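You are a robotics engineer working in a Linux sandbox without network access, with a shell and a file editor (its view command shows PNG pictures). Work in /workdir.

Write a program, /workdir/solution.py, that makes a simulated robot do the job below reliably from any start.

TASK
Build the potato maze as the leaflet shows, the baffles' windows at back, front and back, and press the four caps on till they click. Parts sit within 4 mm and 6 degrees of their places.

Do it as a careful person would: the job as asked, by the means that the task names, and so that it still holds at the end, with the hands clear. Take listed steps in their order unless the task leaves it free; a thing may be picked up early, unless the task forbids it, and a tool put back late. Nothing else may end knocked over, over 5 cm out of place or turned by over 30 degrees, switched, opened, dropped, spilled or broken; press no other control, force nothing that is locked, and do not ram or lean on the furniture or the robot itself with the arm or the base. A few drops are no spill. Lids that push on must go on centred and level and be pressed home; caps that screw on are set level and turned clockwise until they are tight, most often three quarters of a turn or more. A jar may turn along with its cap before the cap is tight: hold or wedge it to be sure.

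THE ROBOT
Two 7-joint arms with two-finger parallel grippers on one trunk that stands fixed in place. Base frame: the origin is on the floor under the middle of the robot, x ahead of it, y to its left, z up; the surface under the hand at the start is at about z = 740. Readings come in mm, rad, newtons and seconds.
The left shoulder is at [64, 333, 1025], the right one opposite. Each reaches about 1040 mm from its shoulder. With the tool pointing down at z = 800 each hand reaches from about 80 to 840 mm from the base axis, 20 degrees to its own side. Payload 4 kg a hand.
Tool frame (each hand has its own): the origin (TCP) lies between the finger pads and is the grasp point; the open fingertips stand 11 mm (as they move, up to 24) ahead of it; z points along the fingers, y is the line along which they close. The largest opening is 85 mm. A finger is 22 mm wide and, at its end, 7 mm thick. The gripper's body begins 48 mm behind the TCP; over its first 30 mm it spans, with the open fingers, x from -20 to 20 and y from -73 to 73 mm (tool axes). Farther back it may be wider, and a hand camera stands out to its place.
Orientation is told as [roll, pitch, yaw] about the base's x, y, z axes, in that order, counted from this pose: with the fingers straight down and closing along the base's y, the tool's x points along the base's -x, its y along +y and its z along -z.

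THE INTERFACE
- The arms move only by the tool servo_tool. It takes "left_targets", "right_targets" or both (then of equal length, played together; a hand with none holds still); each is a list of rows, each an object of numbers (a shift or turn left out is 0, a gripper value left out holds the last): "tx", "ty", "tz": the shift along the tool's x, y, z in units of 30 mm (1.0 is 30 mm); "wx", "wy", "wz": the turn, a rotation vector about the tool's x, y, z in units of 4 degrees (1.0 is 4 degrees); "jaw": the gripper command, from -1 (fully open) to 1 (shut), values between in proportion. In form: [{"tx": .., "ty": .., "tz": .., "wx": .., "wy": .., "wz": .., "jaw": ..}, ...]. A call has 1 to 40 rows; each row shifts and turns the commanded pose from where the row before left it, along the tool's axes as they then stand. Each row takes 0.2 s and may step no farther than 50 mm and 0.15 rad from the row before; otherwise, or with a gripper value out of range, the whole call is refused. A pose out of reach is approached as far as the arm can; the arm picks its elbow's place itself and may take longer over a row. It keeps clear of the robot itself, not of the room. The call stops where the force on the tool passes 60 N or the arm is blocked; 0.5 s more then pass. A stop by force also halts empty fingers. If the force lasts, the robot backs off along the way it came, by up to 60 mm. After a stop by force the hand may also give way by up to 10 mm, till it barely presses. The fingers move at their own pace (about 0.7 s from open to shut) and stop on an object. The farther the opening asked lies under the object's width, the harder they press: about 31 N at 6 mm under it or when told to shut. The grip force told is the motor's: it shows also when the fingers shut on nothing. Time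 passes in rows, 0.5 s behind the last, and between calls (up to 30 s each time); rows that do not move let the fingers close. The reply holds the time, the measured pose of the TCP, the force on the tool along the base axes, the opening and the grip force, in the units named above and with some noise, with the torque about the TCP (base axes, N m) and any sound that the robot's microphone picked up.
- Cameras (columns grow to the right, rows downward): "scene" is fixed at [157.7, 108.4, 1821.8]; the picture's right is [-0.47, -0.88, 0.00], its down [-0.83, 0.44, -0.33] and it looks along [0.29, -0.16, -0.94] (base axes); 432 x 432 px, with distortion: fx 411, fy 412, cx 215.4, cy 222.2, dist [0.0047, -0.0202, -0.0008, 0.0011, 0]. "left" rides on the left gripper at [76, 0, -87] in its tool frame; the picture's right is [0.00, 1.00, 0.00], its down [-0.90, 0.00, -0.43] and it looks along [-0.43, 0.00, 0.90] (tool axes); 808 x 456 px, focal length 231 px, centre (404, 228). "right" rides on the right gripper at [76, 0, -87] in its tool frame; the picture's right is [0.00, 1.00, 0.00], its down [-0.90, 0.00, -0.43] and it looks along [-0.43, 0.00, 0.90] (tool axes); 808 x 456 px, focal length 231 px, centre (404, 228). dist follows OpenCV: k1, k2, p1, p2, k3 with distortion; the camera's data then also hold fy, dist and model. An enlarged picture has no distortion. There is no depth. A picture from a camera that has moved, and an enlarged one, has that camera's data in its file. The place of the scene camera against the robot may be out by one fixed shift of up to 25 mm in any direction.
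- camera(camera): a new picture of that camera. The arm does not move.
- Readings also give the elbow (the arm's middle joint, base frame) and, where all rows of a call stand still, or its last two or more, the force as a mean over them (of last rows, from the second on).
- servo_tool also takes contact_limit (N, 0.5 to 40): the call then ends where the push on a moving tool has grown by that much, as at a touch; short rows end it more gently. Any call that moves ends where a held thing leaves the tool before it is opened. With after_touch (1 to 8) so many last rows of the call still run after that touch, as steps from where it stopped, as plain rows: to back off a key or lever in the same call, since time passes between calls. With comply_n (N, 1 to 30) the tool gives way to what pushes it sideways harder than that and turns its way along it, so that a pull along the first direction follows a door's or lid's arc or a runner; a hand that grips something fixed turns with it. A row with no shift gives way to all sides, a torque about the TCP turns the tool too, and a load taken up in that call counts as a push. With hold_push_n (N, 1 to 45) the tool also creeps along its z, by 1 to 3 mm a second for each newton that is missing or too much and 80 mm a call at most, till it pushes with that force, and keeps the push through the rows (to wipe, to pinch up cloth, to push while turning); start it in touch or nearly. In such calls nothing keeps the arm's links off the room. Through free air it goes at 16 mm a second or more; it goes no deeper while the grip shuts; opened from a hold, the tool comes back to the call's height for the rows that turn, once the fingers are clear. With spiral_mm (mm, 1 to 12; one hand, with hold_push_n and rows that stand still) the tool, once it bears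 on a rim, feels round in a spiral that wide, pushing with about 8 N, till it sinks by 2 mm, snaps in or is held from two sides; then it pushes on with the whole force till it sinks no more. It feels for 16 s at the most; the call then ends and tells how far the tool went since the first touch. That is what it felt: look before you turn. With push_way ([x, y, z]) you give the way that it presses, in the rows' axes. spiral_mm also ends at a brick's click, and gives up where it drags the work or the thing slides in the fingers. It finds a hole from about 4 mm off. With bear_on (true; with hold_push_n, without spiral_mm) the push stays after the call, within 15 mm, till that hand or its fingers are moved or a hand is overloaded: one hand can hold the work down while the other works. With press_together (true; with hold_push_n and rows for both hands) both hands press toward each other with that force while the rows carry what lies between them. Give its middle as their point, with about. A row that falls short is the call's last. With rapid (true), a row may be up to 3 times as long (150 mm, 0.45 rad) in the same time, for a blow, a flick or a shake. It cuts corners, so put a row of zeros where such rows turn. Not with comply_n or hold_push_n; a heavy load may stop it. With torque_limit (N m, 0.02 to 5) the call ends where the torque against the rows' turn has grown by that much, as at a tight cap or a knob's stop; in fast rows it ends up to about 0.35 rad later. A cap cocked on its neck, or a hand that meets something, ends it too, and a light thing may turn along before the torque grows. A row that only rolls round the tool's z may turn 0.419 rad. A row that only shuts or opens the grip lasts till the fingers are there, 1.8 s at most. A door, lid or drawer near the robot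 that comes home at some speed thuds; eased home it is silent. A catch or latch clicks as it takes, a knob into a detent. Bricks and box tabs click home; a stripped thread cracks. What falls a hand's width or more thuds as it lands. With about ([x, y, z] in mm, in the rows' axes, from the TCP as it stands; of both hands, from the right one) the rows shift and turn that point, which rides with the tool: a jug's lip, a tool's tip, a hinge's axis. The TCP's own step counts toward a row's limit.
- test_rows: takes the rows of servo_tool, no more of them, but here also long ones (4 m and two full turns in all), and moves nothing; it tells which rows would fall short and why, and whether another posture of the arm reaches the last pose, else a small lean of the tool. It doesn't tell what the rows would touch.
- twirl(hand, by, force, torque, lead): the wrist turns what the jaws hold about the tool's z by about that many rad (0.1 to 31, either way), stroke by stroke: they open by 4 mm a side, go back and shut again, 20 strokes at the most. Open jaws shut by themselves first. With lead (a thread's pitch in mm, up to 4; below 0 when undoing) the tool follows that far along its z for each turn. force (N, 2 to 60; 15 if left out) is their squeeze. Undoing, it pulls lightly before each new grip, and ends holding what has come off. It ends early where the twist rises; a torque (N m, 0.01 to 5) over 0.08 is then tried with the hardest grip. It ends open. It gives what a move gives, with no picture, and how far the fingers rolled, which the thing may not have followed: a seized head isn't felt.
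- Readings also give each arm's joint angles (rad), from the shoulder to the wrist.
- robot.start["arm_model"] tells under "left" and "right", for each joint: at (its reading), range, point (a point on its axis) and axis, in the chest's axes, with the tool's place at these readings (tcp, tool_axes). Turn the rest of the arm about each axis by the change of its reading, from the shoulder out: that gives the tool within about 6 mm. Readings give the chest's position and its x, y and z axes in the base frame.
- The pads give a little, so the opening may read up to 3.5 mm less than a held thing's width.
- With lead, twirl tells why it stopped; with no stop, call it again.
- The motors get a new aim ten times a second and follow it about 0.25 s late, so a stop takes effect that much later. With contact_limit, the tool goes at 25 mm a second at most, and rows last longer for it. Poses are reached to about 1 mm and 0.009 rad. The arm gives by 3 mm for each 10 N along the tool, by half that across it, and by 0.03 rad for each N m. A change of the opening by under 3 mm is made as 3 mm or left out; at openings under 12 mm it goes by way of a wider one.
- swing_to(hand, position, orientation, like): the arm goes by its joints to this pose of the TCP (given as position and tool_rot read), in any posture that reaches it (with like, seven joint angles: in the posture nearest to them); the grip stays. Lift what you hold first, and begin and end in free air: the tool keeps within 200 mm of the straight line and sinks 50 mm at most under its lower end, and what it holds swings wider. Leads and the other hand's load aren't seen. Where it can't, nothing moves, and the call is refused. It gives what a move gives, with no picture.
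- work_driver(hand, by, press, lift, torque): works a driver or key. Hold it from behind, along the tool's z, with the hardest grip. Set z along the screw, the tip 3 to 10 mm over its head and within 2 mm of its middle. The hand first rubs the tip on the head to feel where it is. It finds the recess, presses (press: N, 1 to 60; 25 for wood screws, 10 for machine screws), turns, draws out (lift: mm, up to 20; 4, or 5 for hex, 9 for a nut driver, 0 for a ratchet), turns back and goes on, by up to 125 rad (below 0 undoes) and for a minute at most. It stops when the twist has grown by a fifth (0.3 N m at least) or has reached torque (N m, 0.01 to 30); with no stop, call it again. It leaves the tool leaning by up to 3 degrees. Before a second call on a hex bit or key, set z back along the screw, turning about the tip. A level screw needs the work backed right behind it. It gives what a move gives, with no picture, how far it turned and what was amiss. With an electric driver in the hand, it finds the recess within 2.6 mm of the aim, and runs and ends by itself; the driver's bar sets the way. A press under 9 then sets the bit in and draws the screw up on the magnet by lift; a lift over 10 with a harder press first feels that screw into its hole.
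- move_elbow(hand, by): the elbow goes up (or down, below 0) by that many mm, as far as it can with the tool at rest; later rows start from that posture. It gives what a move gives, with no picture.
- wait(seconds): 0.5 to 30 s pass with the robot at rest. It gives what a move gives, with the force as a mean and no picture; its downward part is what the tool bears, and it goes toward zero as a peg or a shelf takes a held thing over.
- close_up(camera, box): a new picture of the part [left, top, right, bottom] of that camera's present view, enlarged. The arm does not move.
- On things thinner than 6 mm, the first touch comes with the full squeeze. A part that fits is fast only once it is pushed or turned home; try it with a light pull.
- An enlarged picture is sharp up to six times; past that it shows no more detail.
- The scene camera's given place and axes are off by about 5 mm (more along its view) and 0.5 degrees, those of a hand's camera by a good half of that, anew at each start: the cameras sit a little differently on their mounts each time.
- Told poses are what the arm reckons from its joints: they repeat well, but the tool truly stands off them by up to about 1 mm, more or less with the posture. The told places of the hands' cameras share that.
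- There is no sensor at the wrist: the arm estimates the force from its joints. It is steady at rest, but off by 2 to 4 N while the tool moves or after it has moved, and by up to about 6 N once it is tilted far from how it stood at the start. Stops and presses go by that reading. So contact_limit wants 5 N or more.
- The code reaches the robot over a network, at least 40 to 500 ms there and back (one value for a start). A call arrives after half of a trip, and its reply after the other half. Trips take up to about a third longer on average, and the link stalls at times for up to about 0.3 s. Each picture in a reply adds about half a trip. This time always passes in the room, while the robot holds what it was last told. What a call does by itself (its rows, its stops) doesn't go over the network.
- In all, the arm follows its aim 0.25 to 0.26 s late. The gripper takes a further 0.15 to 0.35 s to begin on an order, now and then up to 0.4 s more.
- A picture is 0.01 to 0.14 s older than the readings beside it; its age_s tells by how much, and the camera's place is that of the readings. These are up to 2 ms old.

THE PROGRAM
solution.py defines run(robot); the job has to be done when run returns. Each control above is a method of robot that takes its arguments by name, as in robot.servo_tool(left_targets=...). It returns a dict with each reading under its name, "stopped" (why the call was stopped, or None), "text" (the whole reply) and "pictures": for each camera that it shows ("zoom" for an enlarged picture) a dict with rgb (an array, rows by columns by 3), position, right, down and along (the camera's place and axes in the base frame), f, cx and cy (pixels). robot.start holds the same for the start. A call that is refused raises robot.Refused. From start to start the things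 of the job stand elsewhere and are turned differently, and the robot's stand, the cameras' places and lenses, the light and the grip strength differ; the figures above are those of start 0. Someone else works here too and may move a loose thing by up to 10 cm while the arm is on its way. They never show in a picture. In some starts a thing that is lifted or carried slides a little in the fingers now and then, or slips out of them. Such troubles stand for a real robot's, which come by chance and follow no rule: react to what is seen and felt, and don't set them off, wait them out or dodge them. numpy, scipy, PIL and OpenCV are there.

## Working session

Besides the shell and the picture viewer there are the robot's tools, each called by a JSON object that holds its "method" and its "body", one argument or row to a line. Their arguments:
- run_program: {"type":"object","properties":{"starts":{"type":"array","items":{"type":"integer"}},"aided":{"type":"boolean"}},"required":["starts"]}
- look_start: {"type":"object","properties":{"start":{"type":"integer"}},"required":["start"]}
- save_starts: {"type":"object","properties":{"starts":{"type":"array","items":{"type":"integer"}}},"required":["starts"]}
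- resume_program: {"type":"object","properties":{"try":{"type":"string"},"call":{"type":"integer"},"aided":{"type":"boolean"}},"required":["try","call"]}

Start 0 reads:
clock: 0.0
left_position: [376.0, 16.5, 1030.6]
left_tool_rot: [0.0, 0.0, 0.002]
left_contact_force: [0.0, 0.0, 0.0]
left_ft_torque: [0.0, 0.0, 0.0]
left_gripper_width: 85.3
left_gripper_force: 0.1
left_joint angles: [0.874, 0.342, 0.138, 1.492, -0.047, 1.312, 2.407]
left_elbow: [155.1, 225.1, 1421.1]
right_position: [477.9, -405.5, 1004.3]
right_tool_rot: [0.002, 0.0, -0.001]
right_contact_force: [0.0, 0.0, 0.0]
right_ft_torque: [0.0, 0.0, 0.0]
right_gripper_width: 85.3
right_gripper_force: 0.0
right_joint angles: [0.452, 0.4, 0.909, 1.639, -0.33, 1.265, -2.623]
right_elbow: [215.0, -263.0, 1410.1]
chest position: [0.2, 0.2, 1024.8]
chest axes: [[1.0, 0.0004, 0.0], [-0.0004, 1.0, 0.0], [0.0, 0.0, 1.0]]
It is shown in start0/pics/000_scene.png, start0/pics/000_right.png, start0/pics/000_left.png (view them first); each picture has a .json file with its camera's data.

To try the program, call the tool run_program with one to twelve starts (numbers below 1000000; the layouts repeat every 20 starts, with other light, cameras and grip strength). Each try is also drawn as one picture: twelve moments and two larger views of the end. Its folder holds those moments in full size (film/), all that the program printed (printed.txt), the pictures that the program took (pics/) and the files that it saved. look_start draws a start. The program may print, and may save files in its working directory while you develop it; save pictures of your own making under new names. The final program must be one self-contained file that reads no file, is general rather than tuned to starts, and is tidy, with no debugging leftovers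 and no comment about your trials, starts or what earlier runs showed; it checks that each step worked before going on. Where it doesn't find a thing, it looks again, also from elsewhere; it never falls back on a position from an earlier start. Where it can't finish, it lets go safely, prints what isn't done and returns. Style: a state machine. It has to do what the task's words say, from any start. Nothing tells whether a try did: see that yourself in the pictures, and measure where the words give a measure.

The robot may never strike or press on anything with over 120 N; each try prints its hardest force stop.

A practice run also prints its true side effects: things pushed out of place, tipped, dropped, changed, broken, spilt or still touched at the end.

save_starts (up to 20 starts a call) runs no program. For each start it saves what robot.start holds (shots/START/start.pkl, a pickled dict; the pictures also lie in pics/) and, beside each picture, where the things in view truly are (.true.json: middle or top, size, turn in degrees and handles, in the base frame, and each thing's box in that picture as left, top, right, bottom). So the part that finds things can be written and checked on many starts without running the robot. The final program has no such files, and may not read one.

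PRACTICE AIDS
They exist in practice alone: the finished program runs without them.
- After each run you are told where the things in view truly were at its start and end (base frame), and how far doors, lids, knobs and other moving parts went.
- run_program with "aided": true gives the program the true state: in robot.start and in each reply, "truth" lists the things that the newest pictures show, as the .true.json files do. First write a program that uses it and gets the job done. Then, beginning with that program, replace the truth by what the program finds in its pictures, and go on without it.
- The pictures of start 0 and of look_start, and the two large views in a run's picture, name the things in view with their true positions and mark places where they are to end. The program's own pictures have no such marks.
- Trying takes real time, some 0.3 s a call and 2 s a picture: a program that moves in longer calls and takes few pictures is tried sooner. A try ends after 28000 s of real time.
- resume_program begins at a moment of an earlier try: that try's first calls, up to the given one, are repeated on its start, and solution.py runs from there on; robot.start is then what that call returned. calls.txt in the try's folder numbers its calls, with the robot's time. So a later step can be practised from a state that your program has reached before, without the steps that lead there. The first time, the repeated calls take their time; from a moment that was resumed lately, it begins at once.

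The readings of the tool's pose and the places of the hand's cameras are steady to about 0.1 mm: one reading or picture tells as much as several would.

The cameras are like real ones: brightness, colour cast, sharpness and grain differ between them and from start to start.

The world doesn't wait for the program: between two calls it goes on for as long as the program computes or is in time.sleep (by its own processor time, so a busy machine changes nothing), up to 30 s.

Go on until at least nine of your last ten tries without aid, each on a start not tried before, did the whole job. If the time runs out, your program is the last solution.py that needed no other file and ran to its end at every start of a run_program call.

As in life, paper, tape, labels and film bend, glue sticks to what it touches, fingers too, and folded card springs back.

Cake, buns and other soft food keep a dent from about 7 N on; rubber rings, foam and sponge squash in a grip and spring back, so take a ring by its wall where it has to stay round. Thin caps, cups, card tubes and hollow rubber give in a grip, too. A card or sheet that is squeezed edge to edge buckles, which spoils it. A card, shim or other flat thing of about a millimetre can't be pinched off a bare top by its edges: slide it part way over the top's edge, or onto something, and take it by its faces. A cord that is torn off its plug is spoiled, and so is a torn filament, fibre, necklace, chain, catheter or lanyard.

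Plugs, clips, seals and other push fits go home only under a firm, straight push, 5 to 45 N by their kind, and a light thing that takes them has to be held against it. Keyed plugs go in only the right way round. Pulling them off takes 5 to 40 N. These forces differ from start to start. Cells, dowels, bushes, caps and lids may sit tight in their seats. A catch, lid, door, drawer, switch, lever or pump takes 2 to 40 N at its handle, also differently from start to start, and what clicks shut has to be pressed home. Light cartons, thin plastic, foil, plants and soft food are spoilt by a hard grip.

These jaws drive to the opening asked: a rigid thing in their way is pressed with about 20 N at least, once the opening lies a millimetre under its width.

```bash
cd /workdir; ls -laR . | head -60; for f in start0/pics/*.json; do echo $f; cat $f; echo; done; nproc; free -g; python3 -V
```

```text
.:
total 16
drwxr-xr-x  4 agent agent 4096 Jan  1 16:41 .
drwxr-xr-x 22 root  root  4096 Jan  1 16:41 ..
drwxr-xr-x  2 agent agent 4096 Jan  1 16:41 pics
drwxr-xr-x  3 agent agent 4096 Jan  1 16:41 start0

./pics:
total 8
drwxr-xr-x 2 agent agent 4096 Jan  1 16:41 .
drwxr-xr-x 4 agent agent 4096 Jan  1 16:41 ..

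./start0:
total 12
drwxr-xr-x 3 agent agent 4096 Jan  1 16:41 .
drwxr-xr-x 4 agent agent 4096 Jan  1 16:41 ..
drwxr-xr-x 2 agent agent 4096 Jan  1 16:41 pics

./start0/pics:
total 1368
drwxr-xr-x 2 agent agent   4096 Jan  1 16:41 .
drwxr-xr-x 3 agent agent   4096 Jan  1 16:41 ..
-rw-r--r-- 1 agent agent    192 Jan  1  1970 000_left.json
-rw-r--r-- 1 agent agent 576737 Jan  1  1970 000_left.png
-rw-r--r-- 1 agent agent    194 Jan  1  1970 000_right.json
-rw-r--r-- 1 agent agent 534116 Jan  1  1970 000_right.png
-rw-r--r-- 1 agent agent    274 Jan  1  1970 000_scene.json
-rw-r--r-- 1 agent agent 262467 Jan  1  1970 000_scene.png
start0/pics/000_left.json
{"position": [299.6, 16.8, 1117.3], "right": [-0.0026, 1.0, 0.0014], "down": [0.9034, 0.0018, 0.4288], "along": [0.4288, 0.0024, -0.9034], "f": 230.7, "cx": 404.0, "cy": 228.0, "age_s": 0.039}
start0/pics/000_right.json
{"position": [402.1, -405.9, 1092.3], "right": [0.0003, 1.0, 0.0027], "down": [0.9035, -0.0014, 0.4286], "along": [0.4286, 0.0022, -0.9035], "f": 230.7, "cx": 404.0, "cy": 228.0, "age_s": 0.026}
start0/pics/000_scene.json
{"position": [157.7, 108.4, 1821.8], "right": [-0.471, -0.8821, 0.0], "down": [-0.8317, 0.4441, -0.3334], "along": [0.2941, -0.157, -0.9428], "f": 411.0, "cx": 215.4, "cy": 222.2, "fy": 412.0, "dist": [0.0047, -0.0202, -0.0008, 0.0011, 0], "model": "radial", "age_s": 0.047}
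2
               total        used        free      shared  buff/cache   available
Mem:               3           0           3           0           0           3
Swap:              0           0           0
Python 3.13.15
```

View /workdir/start0/pics/000_scene.png

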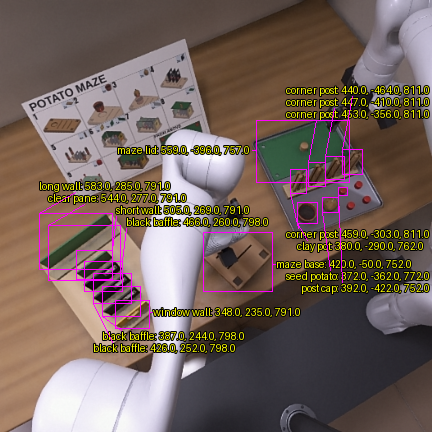

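View /workdir/start0/pics/000_left.png

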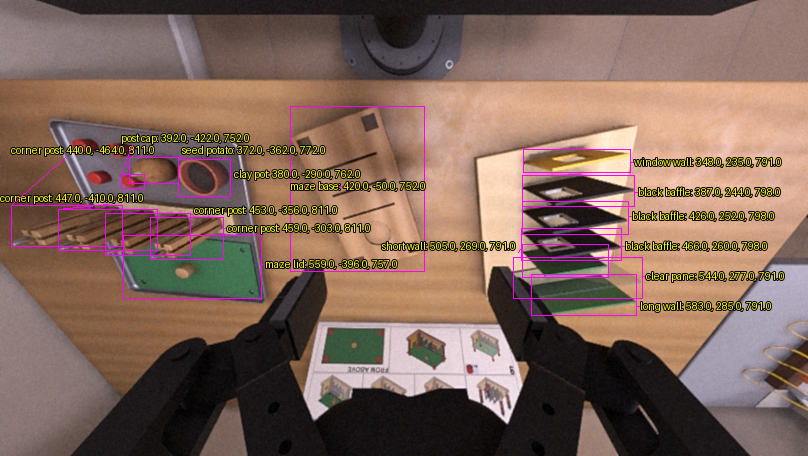

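View /workdir/start0/pics/000_right.png

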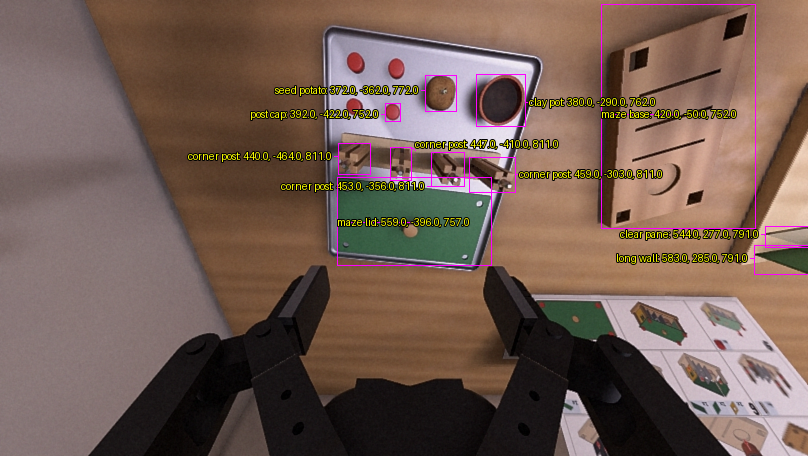

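{"method": "save_starts", "body": {
  "starts": [0,1,2,3,4,5,6,7,8,9,10,11,12,13,14,15,16,17,18,19]
}}

```text
shots/0: start.pkl, pics/000_scene.true.json, pics/000_right.true.json, pics/000_left.true.json
shots/1: start.pkl, pics/000_scene.true.json, pics/000_right.true.json, pics/000_left.true.json
shots/2: start.pkl, pics/000_scene.true.json, pics/000_right.true.json, pics/000_left.true.json
shots/3: start.pkl, pics/000_scene.true.json, pics/000_right.true.json, pics/000_left.true.json
shots/4: start.pkl, pics/000_scene.true.json, pics/000_right.true.json, pics/000_left.true.json
shots/5: start.pkl, pics/000_scene.true.json, pics/000_right.true.json, pics/000_left.true.json
shots/6: start.pkl, pics/000_scene.true.json, pics/000_right.true.json, pics/000_left.true.json
shots/7: start.pkl, pics/000_scene.true.json, pics/000_right.true.json, pics/000_left.true.json
shots/8: start.pkl, pics/000_scene.true.json, pics/000_right.true.json, pics/000_left.true.json
shots/9: start.pkl, pics/000_scene.true.json, pics/000_right.true.json, pics/000_left.true.json
shots/10: start.pkl, pics/000_scene.true.json, pics/000_right.true.json, pics/000_left.true.json
shots/11: start.pkl, pics/000_scene.true.json, pics/000_right.true.json, pics/000_left.true.json
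shots/12: start.pkl, pics/000_scene.true.json, pics/000_right.true.json, pics/000_left.true.json
shots/13: start.pkl, pics/000_scene.true.json, pics/000_right.true.json, pics/000_left.true.json
shots/14: start.pkl, pics/000_scene.true.json, pics/000_right.true.json, pics/000_left.true.json
shots/15: start.pkl, pics/000_scene.true.json, pics/000_right.true.json, pics/000_left.true.json
shots/16: start.pkl, pics/000_scene.true.json, pics/000_right.true.json, pics/000_left.true.json
shots/17: start.pkl, pics/000_scene.true.json, pics/000_right.true.json, pics/000_left.true.json
shots/18: start.pkl, pics/000_scene.true.json, pics/000_right.true.json, pics/000_left.true.json
shots/19: start.pkl, pics/000_scene.true.json, pics/000_right.true.json, pics/000_left.true.json
```

{"method": "look_start", "body": {
  "start": 1
}}

```text
clock: 0.0
left_position: [444.0, 119.9, 1064.5]
left_tool_rot: [0.0, 0.0, 0.0]
left_contact_force: [0.0, 0.0, 0.0]
left_ft_torque: [0.0, 0.0, 0.0]
left_gripper_width: 85.2
left_gripper_force: 0.0
left_joint angles: [0.129, 0.358, -0.538, 1.414, 0.182, 1.421, 2.475]
left_elbow: [203.9, 317.8, 1420.0]
right_position: [467.9, -275.6, 1059.3]
right_tool_rot: [-0.002, 0.0, 0.002]
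right_contact_force: [0.0, 0.0, 0.0]
right_ft_torque: [0.0, 0.0, 0.0]
right_gripper_width: 85.2
right_gripper_force: 0.0
right_joint angles: [-0.682, 0.595, -1.398, 1.501, 0.586, 1.534, 2.436]
right_elbow: [232.1, -484.0, 1377.0]
chest position: [-0.1, -0.0, 1024.9]
chest axes: [[1.0, 0.0004, 0.0], [-0.0004, 1.0, 0.0], [0.0, 0.0, 1.0]]
pictures: runs/002_start1/pics/000_scene.png, runs/002_start1/pics/000_right.png, runs/002_start1/pics/000_left.png
```

```bash
cd /workdir; ls shots/0 shots/0/pics; for c in scene left right; do echo; python3 -c "
import json
d=json.load(open('shots/0/pics/000_$c.true.json'))
print(type(d))
for t in (d if isinstance(d,list) else d.items()): print(t)
"; done; python3 -c "
import pickle
d=pickle.load(open('shots/0/start.pkl','rb'))
for k,v in d.items():
    if k!='pictures': print(k, v)
print({k:(v.keys()) for k,v in d['pictures'].items()})
"; pip list 2>/dev/null
```

```text
shots/0:
pics
start.pkl

shots/0/pics:
000_left.json
000_left.png
000_left.true.json
000_right.json
000_right.png
000_right.true.json
000_scene.json
000_scene.png
000_scene.true.json

<class 'dict'>
('time_s', 0.0)
('things', [{'name': 'maze base', 'centre': [420.0, -50.0, 752.0], 'size': [244.0, 134.0, 24.0], 'yaw': -162.0, 'tilt': 0, 'foot_top_z': [740.0, 764.0], 'box': [203, 232, 272, 291]}, {'name': 'window wall', 'centre': [348.0, 235.0, 791.0], 'size': [88.0, 4.0, 89.0], 'yaw': -78.0, 'tilt': 3, 'foot_top_z': [747.0, 836.0], 'box': [115, 300, 149, 328]}, {'name': 'black baffle', 'centre': [387.0, 244.0, 798.0], 'size': [90.0, 4.0, 102.0], 'yaw': -78.0, 'tilt': 2, 'foot_top_z': [747.0, 849.0], 'box': [102, 286, 140, 316]}, {'name': 'black baffle', 'centre': [426.0, 252.0, 798.0], 'size': [90.0, 4.0, 102.0], 'yaw': -78.0, 'tilt': 2, 'foot_top_z': [747.0, 849.0],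 'box': [93, 273, 131, 303]}, {'name': 'black baffle', 'centre': [466.0, 260.0, 798.0], 'size': [90.0, 4.0, 102.0], 'yaw': -78.0, 'tilt': 2, 'foot_top_z': [747.0, 849.0], 'box': [84, 261, 122, 291]}, {'name': 'short wall', 'centre': [505.0, 269.0, 791.0], 'size': [88.0, 4.0, 89.0], 'yaw': -78.0, 'tilt': 2, 'foot_top_z': [747.0, 836.0], 'box': [76, 250, 112, 279]}, {'name': 'clear pane', 'centre': [544.0, 277.0, 791.0], 'size': [198.0, 4.0, 89.0], 'yaw': -78.0, 'tilt': 2, 'foot_top_z': [747.0, 836.0], 'box': [48, 225, 120, 280]}, {'name': 'long wall', 'centre': [583.0, 285.0, 791.0], 'size': [198.0, 4.0, 89.0], 'yaw': -78.0, 'tilt': 2, 'foot_top_z': [747.0, 836.0], 'box': [39, 213, 112, 269]}, {'name': 'corner post', 'centre': [459.0, -303.0, 811.0], 'size': [20.0, 20.0, 124.0], 'yaw': -97.0, 'tilt': 0, 'foot_top_z': [749.0, 873.0], 'box': [290, 169, 306, 193]}, {'name': 'corner post', 'centre': [453.0, -356.0, 811.0], 'size': [20.0, 20.0, 124.0], 'yaw': -97.0, 'tilt': 0, 'foot_top_z': [749.0, 873.0], 'box': [308, 162, 325, 186]}, {'name': 'corner post', 'centre': [447.0, -410.0, 811.0], 'size': [20.0, 20.0, 124.0], 'yaw': -97.0, 'tilt': 0, 'foot_top_z': [749.0, 873.0], 'box': [325, 156, 344, 179]}, {'name': 'corner post', 'centre': [440.0, -464.0, 811.0], 'size': [20.0, 20.0, 124.0], 'yaw': -97.0, 'tilt': 0, 'foot_top_z': [749.0, 873.0], 'box': [342, 149, 362, 174]}, {'name': 'clay pot', 'centre': [380.0, -290.0, 762.0], 'size': [54.0, 54.0, 37.0], 'yaw': -97.0, 'tilt': 0, 'foot_top_z': [744.0, 781.0], 'box': [297, 202, 317, 223]}, {'name': 'seed potato', 'centre': [372.0, -362.0, 772.0], 'size': [37.0, 37.0, 55.0], 'yaw': -97.0, 'tilt': 0, 'foot_top_z': [744.0, 799.0], 'box': [322, 197, 338, 212]}, {'name': 'maze lid', 'centre': [559.0, -396.0, 757.0], 'size': [240.0, 130.0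, 27.0], 'yaw': -97.0, 'tilt': 0, 'foot_top_z': [744.0, 771.0], 'box': [256, 120, 349, 182]}, {'name': 'post cap', 'centre': [392.0, -422.0, 752.0], 'size': [20.0, 20.0, 17.0], 'yaw': 83.0, 'tilt': 0, 'foot_top_z': [744.0, 761.0], 'box': [338, 187, 347, 195]}])

<class 'dict'>
('time_s', 0.0)
('things', [{'name': 'maze base', 'centre': [420.0, -50.0, 752.0], 'size': [244.0, 134.0, 24.0], 'yaw': -162.0, 'tilt': 0, 'foot_top_z': [740.0, 764.0], 'box': [290, 106, 424, 271]}, {'name': 'window wall', 'centre': [348.0, 235.0, 791.0], 'size': [88.0, 4.0, 89.0], 'yaw': -78.0, 'tilt': 3, 'foot_top_z': [747.0, 836.0], 'box': [523, 149, 630, 172]}, {'name': 'black baffle', 'centre': [387.0, 244.0, 798.0], 'size': [90.0, 4.0, 102.0], 'yaw': -78.0, 'tilt': 2, 'foot_top_z': [747.0, 849.0], 'box': [522, 175, 634, 206]}, {'name': 'black baffle', 'centre': [426.0, 252.0, 798.0], 'size': [90.0, 4.0, 102.0], 'yaw': -78.0, 'tilt': 2, 'foot_top_z': [747.0, 849.0], 'box': [522, 201, 628, 234]}, {'name': 'black baffle', 'centre': [466.0, 260.0, 798.0], 'size': [90.0, 4.0, 102.0], 'yaw': -78.0, 'tilt': 2, 'foot_top_z': [747.0, 849.0], 'box': [521, 228, 621, 260]}, {'name': 'short wall', 'centre': [505.0, 269.0, 791.0], 'size': [88.0, 4.0, 89.0], 'yaw': -78.0, 'tilt': 2, 'foot_top_z': [747.0, 836.0], 'box': [522, 244, 608, 277]}, {'name': 'clear pane', 'centre': [544.0, 277.0, 791.0], 'size': [198.0, 4.0, 89.0], 'yaw': -78.0, 'tilt': 2, 'foot_top_z': [747.0, 836.0], 'box': [513, 257, 642, 298]}, {'name': 'long wall', 'centre': [583.0, 285.0, 791.0], 'size': [198.0, 4.0, 89.0], 'yaw': -78.0, 'tilt': 2, 'foot_top_z': [747.0, 836.0], 'box': [531, 274, 636, 315]}, {'name': 'corner post', 'centre': [459.0, -303.0, 811.0], 'size': [20.0, 20.0, 124.0], 'yaw': -97.0, 'tilt': 0, 'foot_top_z': [749.0, 873.0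], 'box': [150, 217, 223, 259]}, {'name': 'corner post', 'centre': [453.0, -356.0, 811.0], 'size': [20.0, 20.0, 124.0], 'yaw': -97.0, 'tilt': 0, 'foot_top_z': [749.0, 873.0], 'box': [105, 213, 190, 255]}, {'name': 'corner post', 'centre': [447.0, -410.0, 811.0], 'size': [20.0, 20.0, 124.0], 'yaw': -97.0, 'tilt': 0, 'foot_top_z': [749.0, 873.0], 'box': [58, 209, 157, 250]}, {'name': 'corner post', 'centre': [440.0, -464.0, 811.0], 'size': [20.0, 20.0, 124.0], 'yaw': -97.0, 'tilt': 0, 'foot_top_z': [749.0, 873.0], 'box': [11, 205, 122, 246]}, {'name': 'clay pot', 'centre': [380.0, -290.0, 762.0], 'size': [54.0, 54.0, 37.0], 'yaw': -97.0, 'tilt': 0, 'foot_top_z': [744.0, 781.0], 'box': [178, 159, 230, 196]}, {'name': 'seed potato', 'centre': [372.0, -362.0, 772.0], 'size': [37.0, 37.0, 55.0], 'yaw': -97.0, 'tilt': 0, 'foot_top_z': [744.0, 799.0], 'box': [129, 157, 178, 183]}, {'name': 'maze lid', 'centre': [559.0, -396.0, 757.0], 'size': [240.0, 130.0, 27.0], 'yaw': -97.0, 'tilt': 0, 'foot_top_z': [744.0, 771.0], 'box': [123, 235, 261, 298]}, {'name': 'post cap', 'centre': [392.0, -422.0, 752.0], 'size': [20.0, 20.0, 17.0], 'yaw': 83.0, 'tilt': 0, 'foot_top_z': [744.0, 761.0], 'box': [121, 174, 144, 188]}])

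<class 'dict'>
('time_s', 0.0)
('things', [{'name': 'maze base', 'centre': [420.0, -50.0, 752.0], 'size': [244.0, 134.0, 24.0], 'yaw': -162.0, 'tilt': 0, 'foot_top_z': [740.0, 764.0], 'box': [601, 4, 755, 228]}, {'name': 'window wall', 'centre': [348.0, 235.0, 791.0], 'size': [88.0, 4.0, 89.0], 'yaw': -78.0, 'tilt': 3, 'foot_top_z': [747.0, 836.0]}, {'name': 'black baffle', 'centre': [387.0, 244.0, 798.0], 'size': [90.0, 4.0, 102.0], 'yaw': -78.0, 'tilt': 2, 'foot_top_z': [747.0, 849.0]}, {'name': 'black baffle', 'centre': [426.0, 252.0, 798.0], 'size': [90.0, 4.0, 102.0], 'yaw': -78.0, 'tilt': 2, 'foot_top_z': [747.0, 849.0]}, {'name': 'black baffle', 'centre': [466.0, 260.0, 798.0], 'size': [90.0, 4.0, 102.0], 'yaw': -78.0, 'tilt': 2, 'foot_top_z': [747.0, 849.0]}, {'name': 'short wall', 'centre': [505.0, 269.0, 791.0], 'size': [88.0, 4.0, 89.0], 'yaw': -78.0, 'tilt': 2, 'foot_top_z': [747.0, 836.0]}, {'name': 'clear pane', 'centre': [544.0, 277.0, 791.0], 'size': [198.0, 4.0, 89.0], 'yaw': -78.0, 'tilt': 2, 'foot_top_z': [747.0, 836.0], 'box': [765, 226, 808, 247]}, {'name': 'long wall', 'centre': [583.0, 285.0, 791.0], 'size': [198.0, 4.0, 89.0], 'yaw': -78.0, 'tilt': 2, 'foot_top_z': [747.0, 836.0], 'box': [754, 245, 808, 274]}, {'name': 'corner post', 'centre': [459.0, -303.0, 811.0], 'size': [20.0, 20.0, 124.0], 'yaw': -97.0, 'tilt': 0, 'foot_top_z': [749.0, 873.0], 'box': [469, 157, 515, 192]}, {'name': 'corner post', 'centre': [453.0, -356.0, 811.0], 'size': [20.0, 20.0, 124.0], 'yaw': -97.0, 'tilt': 0, 'foot_top_z': [749.0, 873.0], 'box': [431, 152, 464, 186]}, {'name': 'corner post', 'centre': [447.0, -410.0, 811.0], 'size': [20.0, 20.0, 124.0], 'yaw': -97.0, 'tilt': 0, 'foot_top_z': [749.0, 873.0], 'box': [390, 147, 411, 180]}, {'name': 'corner post', 'centre':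 [440.0, -464.0, 811.0], 'size': [20.0, 20.0, 124.0], 'yaw': -97.0, 'tilt': 0, 'foot_top_z': [749.0, 873.0], 'box': [338, 143, 370, 174]}, {'name': 'clay pot', 'centre': [380.0, -290.0, 762.0], 'size': [54.0, 54.0, 37.0], 'yaw': -97.0, 'tilt': 0, 'foot_top_z': [744.0, 781.0], 'box': [476, 74, 525, 126]}, {'name': 'seed potato', 'centre': [372.0, -362.0, 772.0], 'size': [37.0, 37.0, 55.0], 'yaw': -97.0, 'tilt': 0, 'foot_top_z': [744.0, 799.0], 'box': [425, 75, 456, 111]}, {'name': 'maze lid', 'centre': [559.0, -396.0, 757.0], 'size': [240.0, 130.0, 27.0], 'yaw': -97.0, 'tilt': 0, 'foot_top_z': [744.0, 771.0], 'box': [337, 177, 491, 265]}, {'name': 'post cap', 'centre': [392.0, -422.0, 752.0], 'size': [20.0, 20.0, 17.0], 'yaw': 83.0, 'tilt': 0, 'foot_top_z': [744.0, 761.0], 'box': [385, 103, 400, 121]}])
stopped None
text clock: 0.0
left_position: [376.0, 16.5, 1030.6]
left_tool_rot: [0.0, 0.0, 0.002]
left_contact_force: [0.0, 0.0, 0.0]
left_ft_torque: [0.0, 0.0, 0.0]
left_gripper_width: 85.3
left_gripper_force: 0.1
left_joint angles: [0.874, 0.342, 0.138, 1.492, -0.047, 1.312, 2.407]
left_elbow: [155.1, 225.1, 1421.1]
right_position: [477.9, -405.5, 1004.3]
right_tool_rot: [0.002, 0.0, -0.001]
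right_contact_force: [0.0, 0.0, 0.0]
right_ft_torque: [0.0, 0.0, 0.0]
right_gripper_width: 85.3
right_gripper_force: 0.0
right_joint angles: [0.452, 0.4, 0.909, 1.639, -0.33, 1.265, -2.623]
right_elbow: [215.0, -263.0, 1410.1]
chest position: [0.2, 0.2, 1024.8]
chest axes: [[1.0, 0.0004, 0.0], [-0.0004, 1.0, 0.0], [0.0, 0.0, 1.0]]
clock 0.0
left_position [376.0, 16.5, 1030.6]
left_tool_rot [0.0, 0.0, 0.002]
left_contact_force [0.0, 0.0, 0.0]
left_ft_torque [0.0, 0.0, 0.0]
left_gripper_width 85.3
left_gripper_force 0.1
left_joint angles [0.874, 0.342, 0.138, 1.492, -0.047, 1.312, 2.407]
left_elbow [155.1, 225.1, 1421.1]
right_position [477.9, -405.5, 1004.3]
right_tool_rot [0.002, 0.0, -0.001]
right_contact_force [0.0, 0.0, 0.0]
right_ft_torque [0.0, 0.0, 0.0]
right_gripper_width 85.3
right_gripper_force 0.0
right_joint angles [0.452, 0.4, 0.909, 1.639, -0.33, 1.265, -2.623]
right_elbow [215.0, -263.0, 1410.1]
chest position [0.2, 0.2, 1024.8]
chest axes [[1.0, 0.0004, 0.0], [-0.0004, 1.0, 0.0], [0.0, 0.0, 1.0]]
arm_model {'left': {'at': [0.87493, 0.34139, 0.13718, 1.49173, -0.0473, 1.31214, 2.40646], 'range': [[-3.05433, 3.05433], [-2.19911, 2.19911], [-3.05433, 3.05433], [0.03491, 2.53073], [-3.05433, 3.05433], [-2.04204, 2.04204], [-3.05433, 3.05433]], 'point': [[60.0, 330.0, -128.4], [64.1, 333.4, 0.0], [114.2, 283.5, 198.2], [155.0, 224.7, 396.2], [300.3, 85.1, 342.5], [376.3, 16.5, 315.3], [376.1, 16.4, 147.9]], 'axis': [[0.0, 0.0, -1.0], [0.7675, 0.641, 0.0], [0.2146, -0.257, 0.9423], [0.6778, 0.7338, 0.0458], [0.718, -0.6472, -0.2563], [0.6695, 0.7428, 0.0001], [-0.0002, 0.0004, -1.0]], 'slides': [False, False, False, False, False, False, False], 'tcp': [376.1, 16.5, 5.8], 'tool_axes': [[-1.0, -0.0016, 0.0002], [-0.0016, 1.0, 0.0004], [-0.0002, 0.0004, -1.0]]}, 'right':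 {'at': [0.45187, 0.39985, 0.90897, 1.63939, -0.32987, 1.26571, -2.62358], 'range': [[-3.05433, 3.05433], [-2.19911, 2.19911], [-3.05433, 3.05433], [0.03491, 2.53073], [-3.05433, 3.05433], [-2.04204, 2.04204], [-3.05433, 3.05433]], 'point': [[60.0, -330.0, -128.4], [62.3, -334.8, 0.0], [138.8, -304.8, 193.8], [215.0, -263.5, 385.6], [389.9, -356.6, 320.7], [477.7, -406.5, 288.8], [477.7, -406.0, 121.3]], 'axis': [[0.0, 0.0, 1.0], [-0.4366, 0.8997, 0.0], [-0.3503, -0.17, -0.9211], [0.3854, 0.8701, -0.3071], [-0.8277, 0.4731, 0.3018], [0.4967, 0.8679, 0.0017], [0.0005, -0.0023, 1.0]], 'slides': [False, False, False, False, False, False, False], 'tcp': [477.6, -405.7, -20.7], 'tool_axes': [[-1.0, 0.0018, 0.0005], [0.0018, 1.0, 0.0023], [-0.0005, 0.0023, -1.0]]}}
{'scene': dict_keys(['position', 'right', 'down', 'along', 'f', 'cx', 'cy', 'fy', 'dist', 'model', 'age_s', 'rgb']), 'right': dict_keys(['position', 'right', 'down', 'along', 'f', 'cx', 'cy', 'age_s', 'rgb']), 'left': dict_keys(['position', 'right', 'down', 'along', 'f', 'cx', 'cy', 'age_s', 'rgb'])}
```

View /workdir/runs/002_start1/pics/000_scene.png

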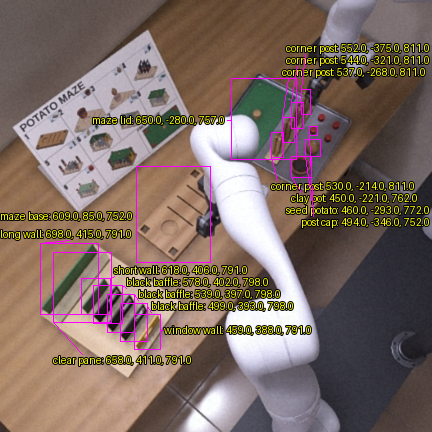

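```bash
cd /workdir; mkdir -p dev v; cat > dev/mont.py <<'E'
import sys
from PIL import Image, ImageDraw
def mont(files,cols,out,scale=1.0,labels=None):
    ims=[Image.open(f).convert('RGB') for f in files]
    ims=[i.resize((int(i.width*scale),int(i.height*scale)),Image.LANCZOS) for i in ims]
    w=max(i.width for i in ims);h=max(i.height for i in ims)
    rows=(len(ims)+cols-1)//cols
    M=Image.new('RGB',(w*cols,h*rows))
    for k,i in enumerate(ims):
        ImageDraw.Draw(i).text((3,3),labels[k] if labels else files[k][-28:],fill=(255,255,0))
        M.paste(i,((k%cols)*w,(k//cols)*h))
    M.save(out)
if __name__=='__main__':
    mont(sys.argv[4:],int(sys.argv[2]),sys.argv[1],float(sys.argv[3]))
E
python3 dev/mont.py v/scenes.png 5 0.9 $(for i in $(seq 0 19); do echo shots/$i/pics/000_scene.png; done)
python3 - <<'E'
import json,pickle
for s in range(20):
    d=pickle.load(open(f'shots/{s}/start.pkl','rb'))
    T={}
    for c in ['scene','left','right']:
        for t in json.load(open(f'shots/{s}/pics/000_{c}.true.json'))['things']:
            T[(t['name'],tuple(t['centre']))]=t
    def g(n): return [(t['centre'],t['yaw'],t['size']) for k,t in T.items() if k[0]==n]
    print(s,'base',g('maze base'),'lid',[x[:2] for x in g('maze lid')],'win',[x[:2] for x in g('window wall')],'long',[x[:2] for x in g('long wall')], 'L',d['left_position'],'R',d['right_position'], set(k[0] for k in T)-{'maze base','maze lid','window wall','long wall','black baffle','short wall','clear pane','corner post','clay pot','seed potato','post cap'})
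E
```

```text
0 base [([420.0, -50.0, 752.0], -162.0, [244.0, 134.0, 24.0])] lid [([559.0, -396.0, 757.0], -97.0)] win [([348.0, 235.0, 791.0], -78.0)] long [([583.0, 285.0, 791.0], -78.0)] L [376.0, 16.5, 1030.6] R [477.9, -405.5, 1004.3] set()
1 base [([609.0, 85.0, 752.0], -89.0, [244.0, 134.0, 24.0])] lid [([650.0, -280.0, 757.0], -82.0)] win [([459.0, 388.0, 791.0], -84.0)] long [([698.0, 415.0, 791.0], -84.0)] L [444.0, 119.9, 1064.5] R [467.9, -275.6, 1059.3] set()
2 base [([486.0, 36.0, 752.0], -32.0, [244.0, 134.0, 24.0])] lid [([527.0, -282.0, 757.0], -94.0)] win [([353.0, 292.0, 791.0], -72.0)] long [([580.0, 368.0, 791.0], -72.0)] L [444.6, 116.6, 1050.8] R [536.0, -326.3, 985.8] set()
3 base [([456.0, 10.0, 752.0], 110.0, [244.0, 134.0, 24.0])] lid [([611.0, -306.0, 757.0], -84.0)] win [([422.0, 354.0, 791.0], -86.0)] long [([661.0, 370.0, 791.0], -86.0)] L [528.4, 127.5, 1024.2] R [404.8, -218.2, 1093.8] set()
4 base [([535.0, 107.0, 752.0], 8.0, [244.0, 134.0, 24.0])] lid [([617.0, -212.0, 757.0], -81.0)] win [([407.0, 358.0, 791.0], -97.0)] long [([646.0, 329.0, 791.0], -97.0)] L [496.8, 220.7, 1061.2] R [489.5, -237.1, 1065.7] set()
5 base [([416.0, 31.0, 752.0], 48.0, [244.0, 134.0, 24.0])] lid [([526.0, -306.0, 757.0], -96.0)] win [([328.0, 365.0, 791.0], -88.0)] long [([568.0, 376.0, 791.0], -88.0)] L [518.6, 164.3, 1002.8] R [474.4, -265.8, 1069.7] set()
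6 base [([428.0, 19.0, 752.0], 153.0, [244.0, 134.0, 24.0])] lid [([566.0, -306.0, 757.0], -80.0)] win [([389.0, 364.0, 791.0], -70.0)] long [([615.0, 445.0, 791.0], -70.0)] L [450.6, 91.9, 1083.4] R [506.7, -369.1, 1022.6] set()
7 base [([454.0, 59.0, 752.0], -14.0, [244.0, 134.0, 24.0])] lid [([552.0, -225.0, 757.0], -86.0)] win [([375.0, 364.0, 791.0], -99.0)] long [([612.0, 326.0, 791.0], -99.0)] L [503.2, 206.2, 1033.0] R [506.3, -198.1, 1033.0] set()
8 base [([496.0, 55.0, 752.0], -4.0, [244.0, 134.0, 24.0])] lid [([644.0, -242.0, 757.0], -88.0)] win [([463.0, 296.0, 791.0], -78.0)] long [([698.0, 345.0, 791.0], -78.0)] L [448.7, 101.6, 1053.5] R [552.2, -297.1, 988.6] set()
9 base [([452.0, 181.0, 752.0], -77.0, [244.0, 134.0, 24.0])] lid [([519.0, -138.0, 757.0], -82.0)] win [([299.0, 497.0, 791.0], -93.0)] long [([538.0, 483.0, 791.0], -93.0)] L [528.4, 339.1, 994.0] R [453.8, -74.4, 1088.8] set()
10 base [([444.0, 53.0, 752.0], 106.0, [244.0, 134.0, 24.0])] lid [([481.0, -262.0, 757.0], -87.0)] win [([295.0, 332.0, 791.0], -81.0)] long [([532.0, 369.0, 791.0], -81.0)] L [508.3, 192.5, 1015.5] R [411.0, -205.7, 1092.4] set()
11 base [([498.0, -23.0, 752.0], -66.0, [244.0, 134.0, 24.0])] lid [([633.0, -399.0, 757.0], -91.0)] win [([459.0, 411.0, 791.0], -115.0)] long [([677.0, 311.0, 791.0], -115.0)] L [541.6, 41.7, 1066.7] R [580.9, -493.3, 992.8] set()
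12 base [([475.0, 65.0, 752.0], 102.0, [244.0, 134.0, 24.0])] lid [([585.0, -288.0, 757.0], -85.0)] win [([427.0, 352.0, 791.0], -85.0)] long [([666.0, 374.0, 791.0], -85.0)] L [516.9, 168.2, 1033.3] R [489.5, -236.2, 1050.5] set()
13 base [([436.0, 125.0, 752.0], 19.0, [244.0, 134.0, 24.0])] lid [([572.0, -306.0, 757.0], -91.0)] win [([364.0, 412.0, 791.0], -81.0)] long [([601.0, 448.0, 791.0], -81.0)] L [443.2, 121.7, 1052.1] R [501.3, -301.6, 1036.2] set()
14 base [([558.0, 220.0, 752.0], -175.0, [244.0, 134.0, 24.0])] lid [([682.0, -113.0, 757.0], -92.0)] win [([450.0, 534.0, 791.0], -94.0)] long [([690.0, 519.0, 791.0], -94.0)] L [455.0, 295.8, 1087.2] R [528.9, -123.4, 1025.5] set()
15 base [([479.0, 44.0, 752.0], -59.0, [244.0, 134.0, 24.0])] lid [([562.0, -295.0, 757.0], -92.0)] win [([379.0, 316.0, 791.0], -65.0)] long [([598.0, 416.0, 791.0], -65.0)] L [532.1, 106.6, 998.2] R [453.6, -299.4, 1026.7] set()
16 base [([536.0, 22.0, 752.0], 112.0, [244.0, 134.0, 24.0])] lid [([619.0, -298.0, 757.0], -87.0)] win [([422.0, 446.0, 791.0], -85.0)] long [([661.0, 468.0, 791.0], -85.0)] L [449.3, 98.2, 1032.3] R [465.7, -280.2, 1055.5] set()
17 base [([539.0, 98.0, 752.0], -132.0, [244.0, 134.0, 24.0])] lid [([601.0, -225.0, 757.0], -92.0)] win [([419.0, 420.0, 791.0], -92.0)] long [([659.0, 409.0, 791.0], -92.0)] L [413.3, 200.7, 1085.5] R [418.0, -191.8, 1074.7] set()
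18 base [([423.0, 157.0, 752.0], 77.0, [244.0, 134.0, 24.0])] lid [([485.0, -206.0, 757.0], -81.0)] win [([319.0, 457.0, 791.0], -81.0)] long [([556.0, 494.0, 791.0], -81.0)] L [496.2, 221.6, 1039.8] R [514.7, -174.0, 989.8] set()
19 base [([507.0, -4.0, 752.0], 159.0, [244.0, 134.0, 24.0])] lid [([591.0, -362.0, 757.0], -92.0)] win [([428.0, 322.0, 791.0], -78.0)] long [([664.0, 370.0, 791.0], -78.0)] L [523.0, 146.5, 986.9] R [545.5, -391.1, 987.4] set()
```

View /workdir/v/scenes.png

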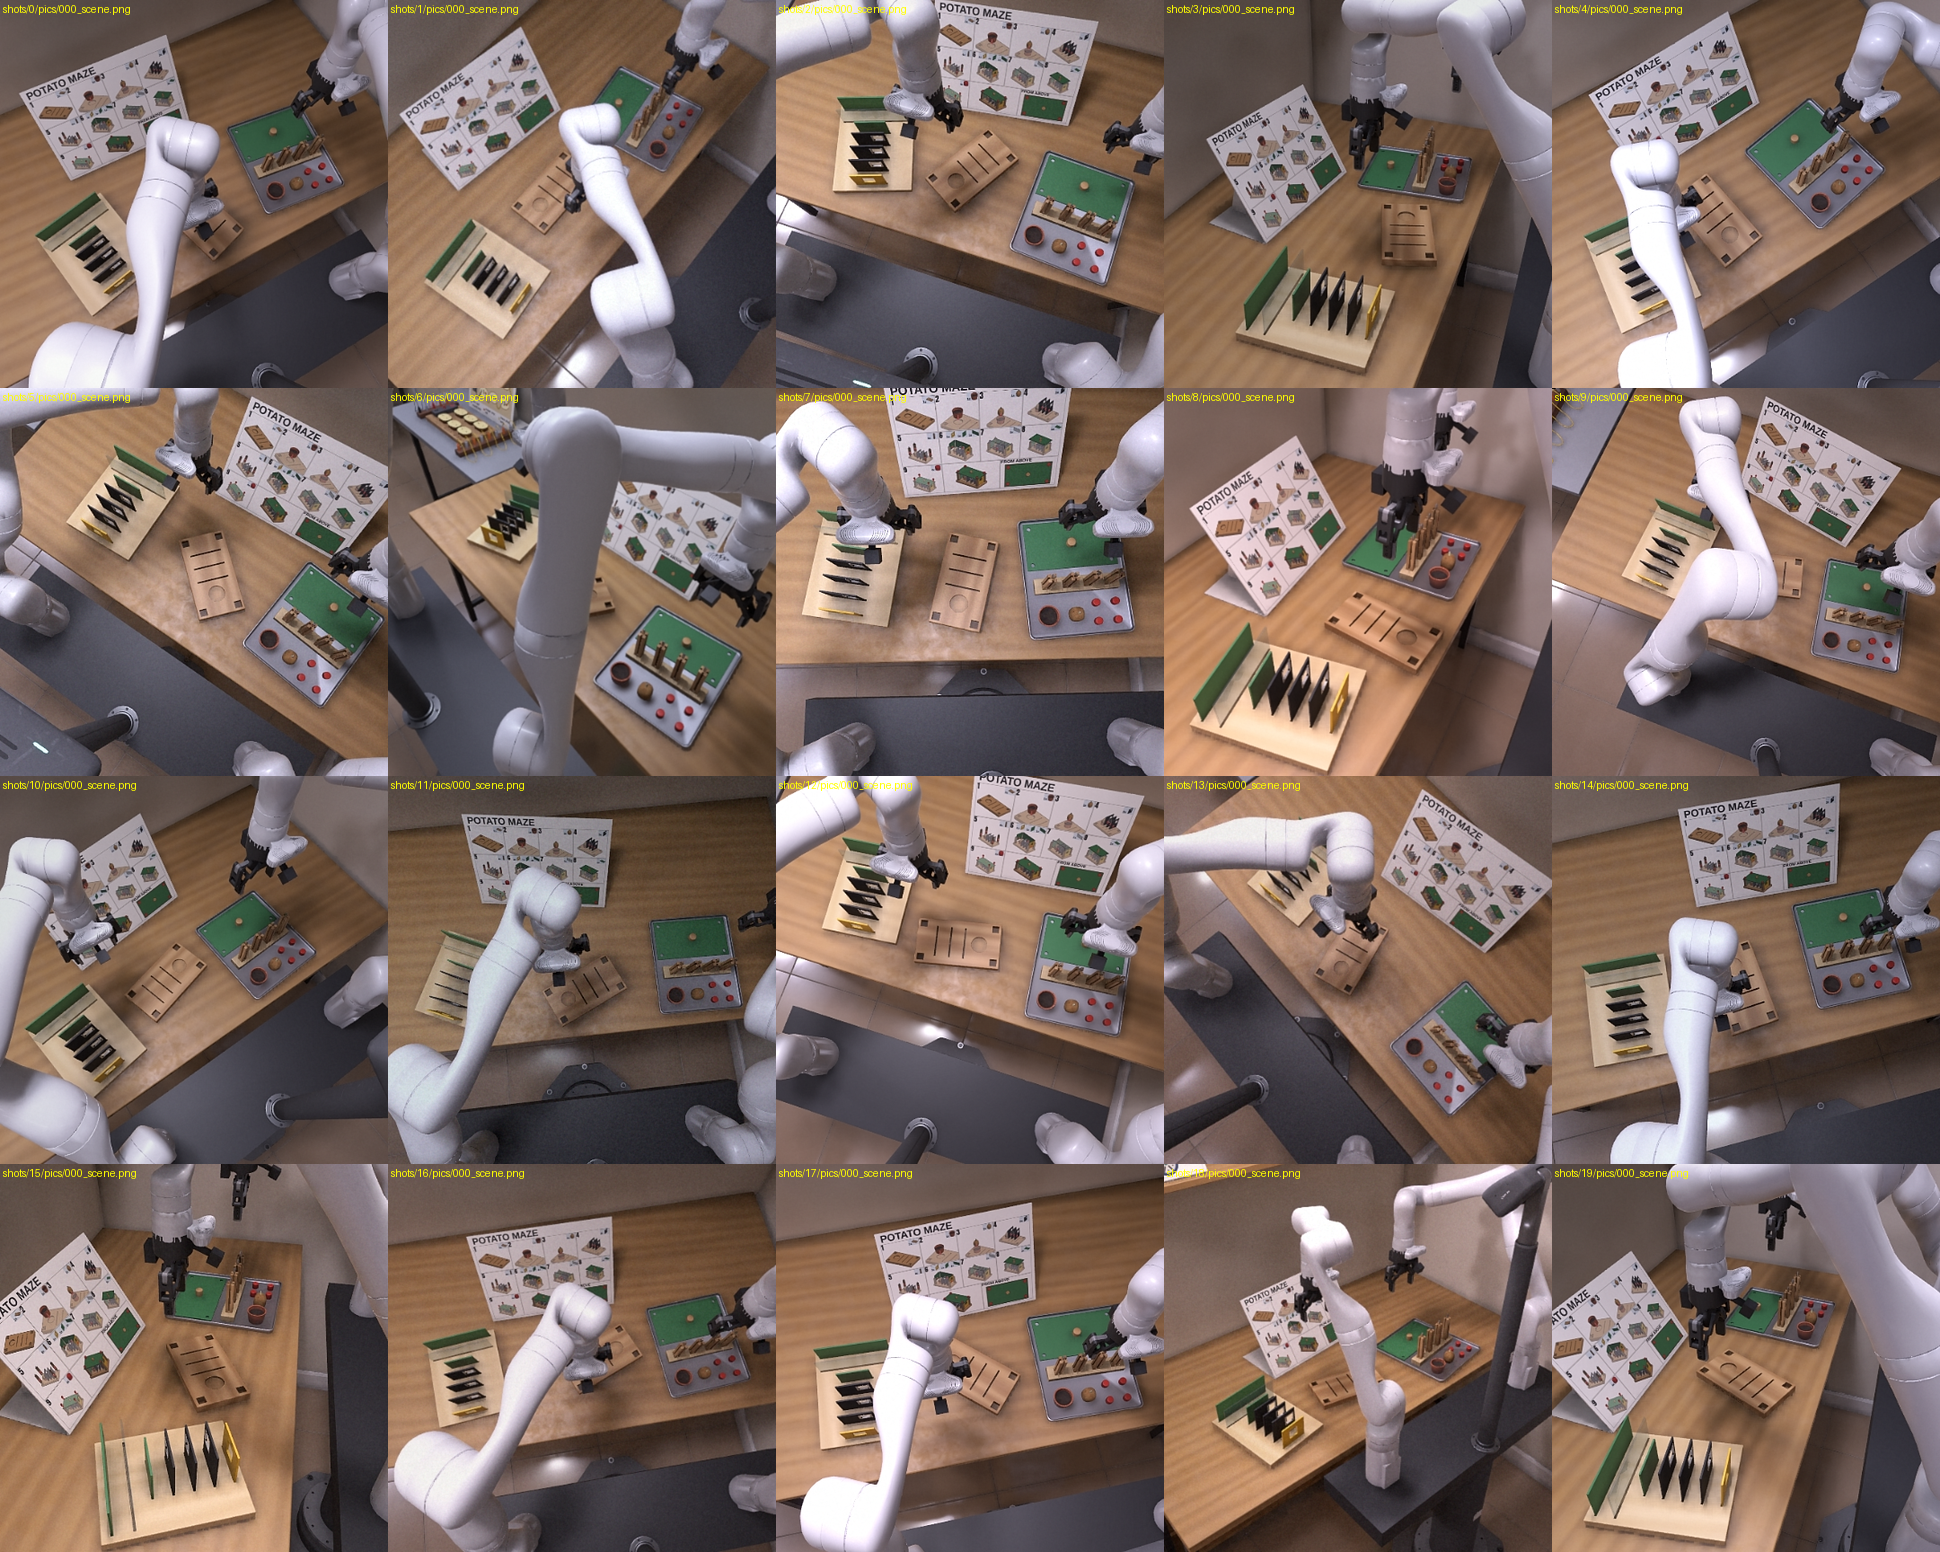

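```bash
cd /workdir; cat > dev/lib0.py <<'E'
import numpy as np, cv2, pickle, time
from scipy.spatial.transform import Rotation as Rot
R0=np.diag([-1.,1.,-1.])
def rot_of(rpy): return Rot.from_euler('xyz',rpy).as_matrix()@R0
def rpy_of(R): return Rot.from_matrix(R@R0).as_euler('xyz')
def down(yaw_deg,pitch=0,roll=0): return rot_of(np.radians([roll,pitch,yaw_deg]))
class Bot:
    def __init__(s,robot):
        s.r=robot; s.last=robot.start; s.n=0
    def pose(s,h): return np.array(s.last[h+'_position'],float), rot_of(s.last[h+'_tool_rot'])
    def rows(s,p0,Ra,p1,Rb,step=40,rstep=0.13,jaw=None):
        rv=Rot.from_matrix(Ra.T@Rb).as_rotvec()
        n=int(max(1,np.ceil(np.linalg.norm(p1-p0)/step),np.ceil(np.linalg.norm(rv)/rstep)))
        out=[];R=Ra
        for i in range(n):
            t=R.T@((p1-p0)/n)/30; w=rv/n/np.radians(4)
            row=dict(tx=t[0],ty=t[1],tz=t[2],wx=w[0],wy=w[1],wz=w[2])
            row={k:float(v) for k,v in row.items()}
            if jaw is not None: row['jaw']=jaw
            out.append(row); R=R@Rot.from_rotvec(rv/n).as_matrix()
        return out
    def move(s,h,p,R=None,step=40,jaw=None,**kw):
        p0,Ra=s.pose(h)
        if R is None: R=Ra
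        rows=s.rows(p0,Ra,np.array(p,float),R,step,jaw=jaw)
        for i in range(0,len(rows),40):
            s.last=s.r.servo_tool(**{h+'_targets':rows[i:i+40]},**kw)
        print('move',h,np.round(p,1),'->',s.last[h+'_position'],s.last[h+'_tool_rot'],s.last[h+'_contact_force'],s.last['stopped'])
        return s.last
    def jaw(s,h,j):
        s.last=s.r.servo_tool(**{h+'_targets':[dict(jaw=j)]}); print('jaw',j,s.last[h+'_gripper_width'],s.last[h+'_gripper_force'])
E
cat dev/lib0.py > solution.py; cat >> solution.py <<'E'
def run(robot):
    b=Bot(robot)
    for t in robot.start.get('truth',[]): print(t)
    r=robot.close_up(camera='scene',box=[90,0,300,120])
    print(r['text']); print(r.keys())
    b.move('left',[480,330,1030])
    print(b.last['text']); print(b.last.keys(), b.last['pictures'].keys())
    b.move('right',[560,-10,1000],down(0,-35))
    r=robot.camera(camera='right')
    for box in ([200,30,400,150],[400,30,600,150],[200,130,400,250],[400,130,600,250]):
        robot.close_up(camera='right',box=box)
E
```

```text
(no output)
```

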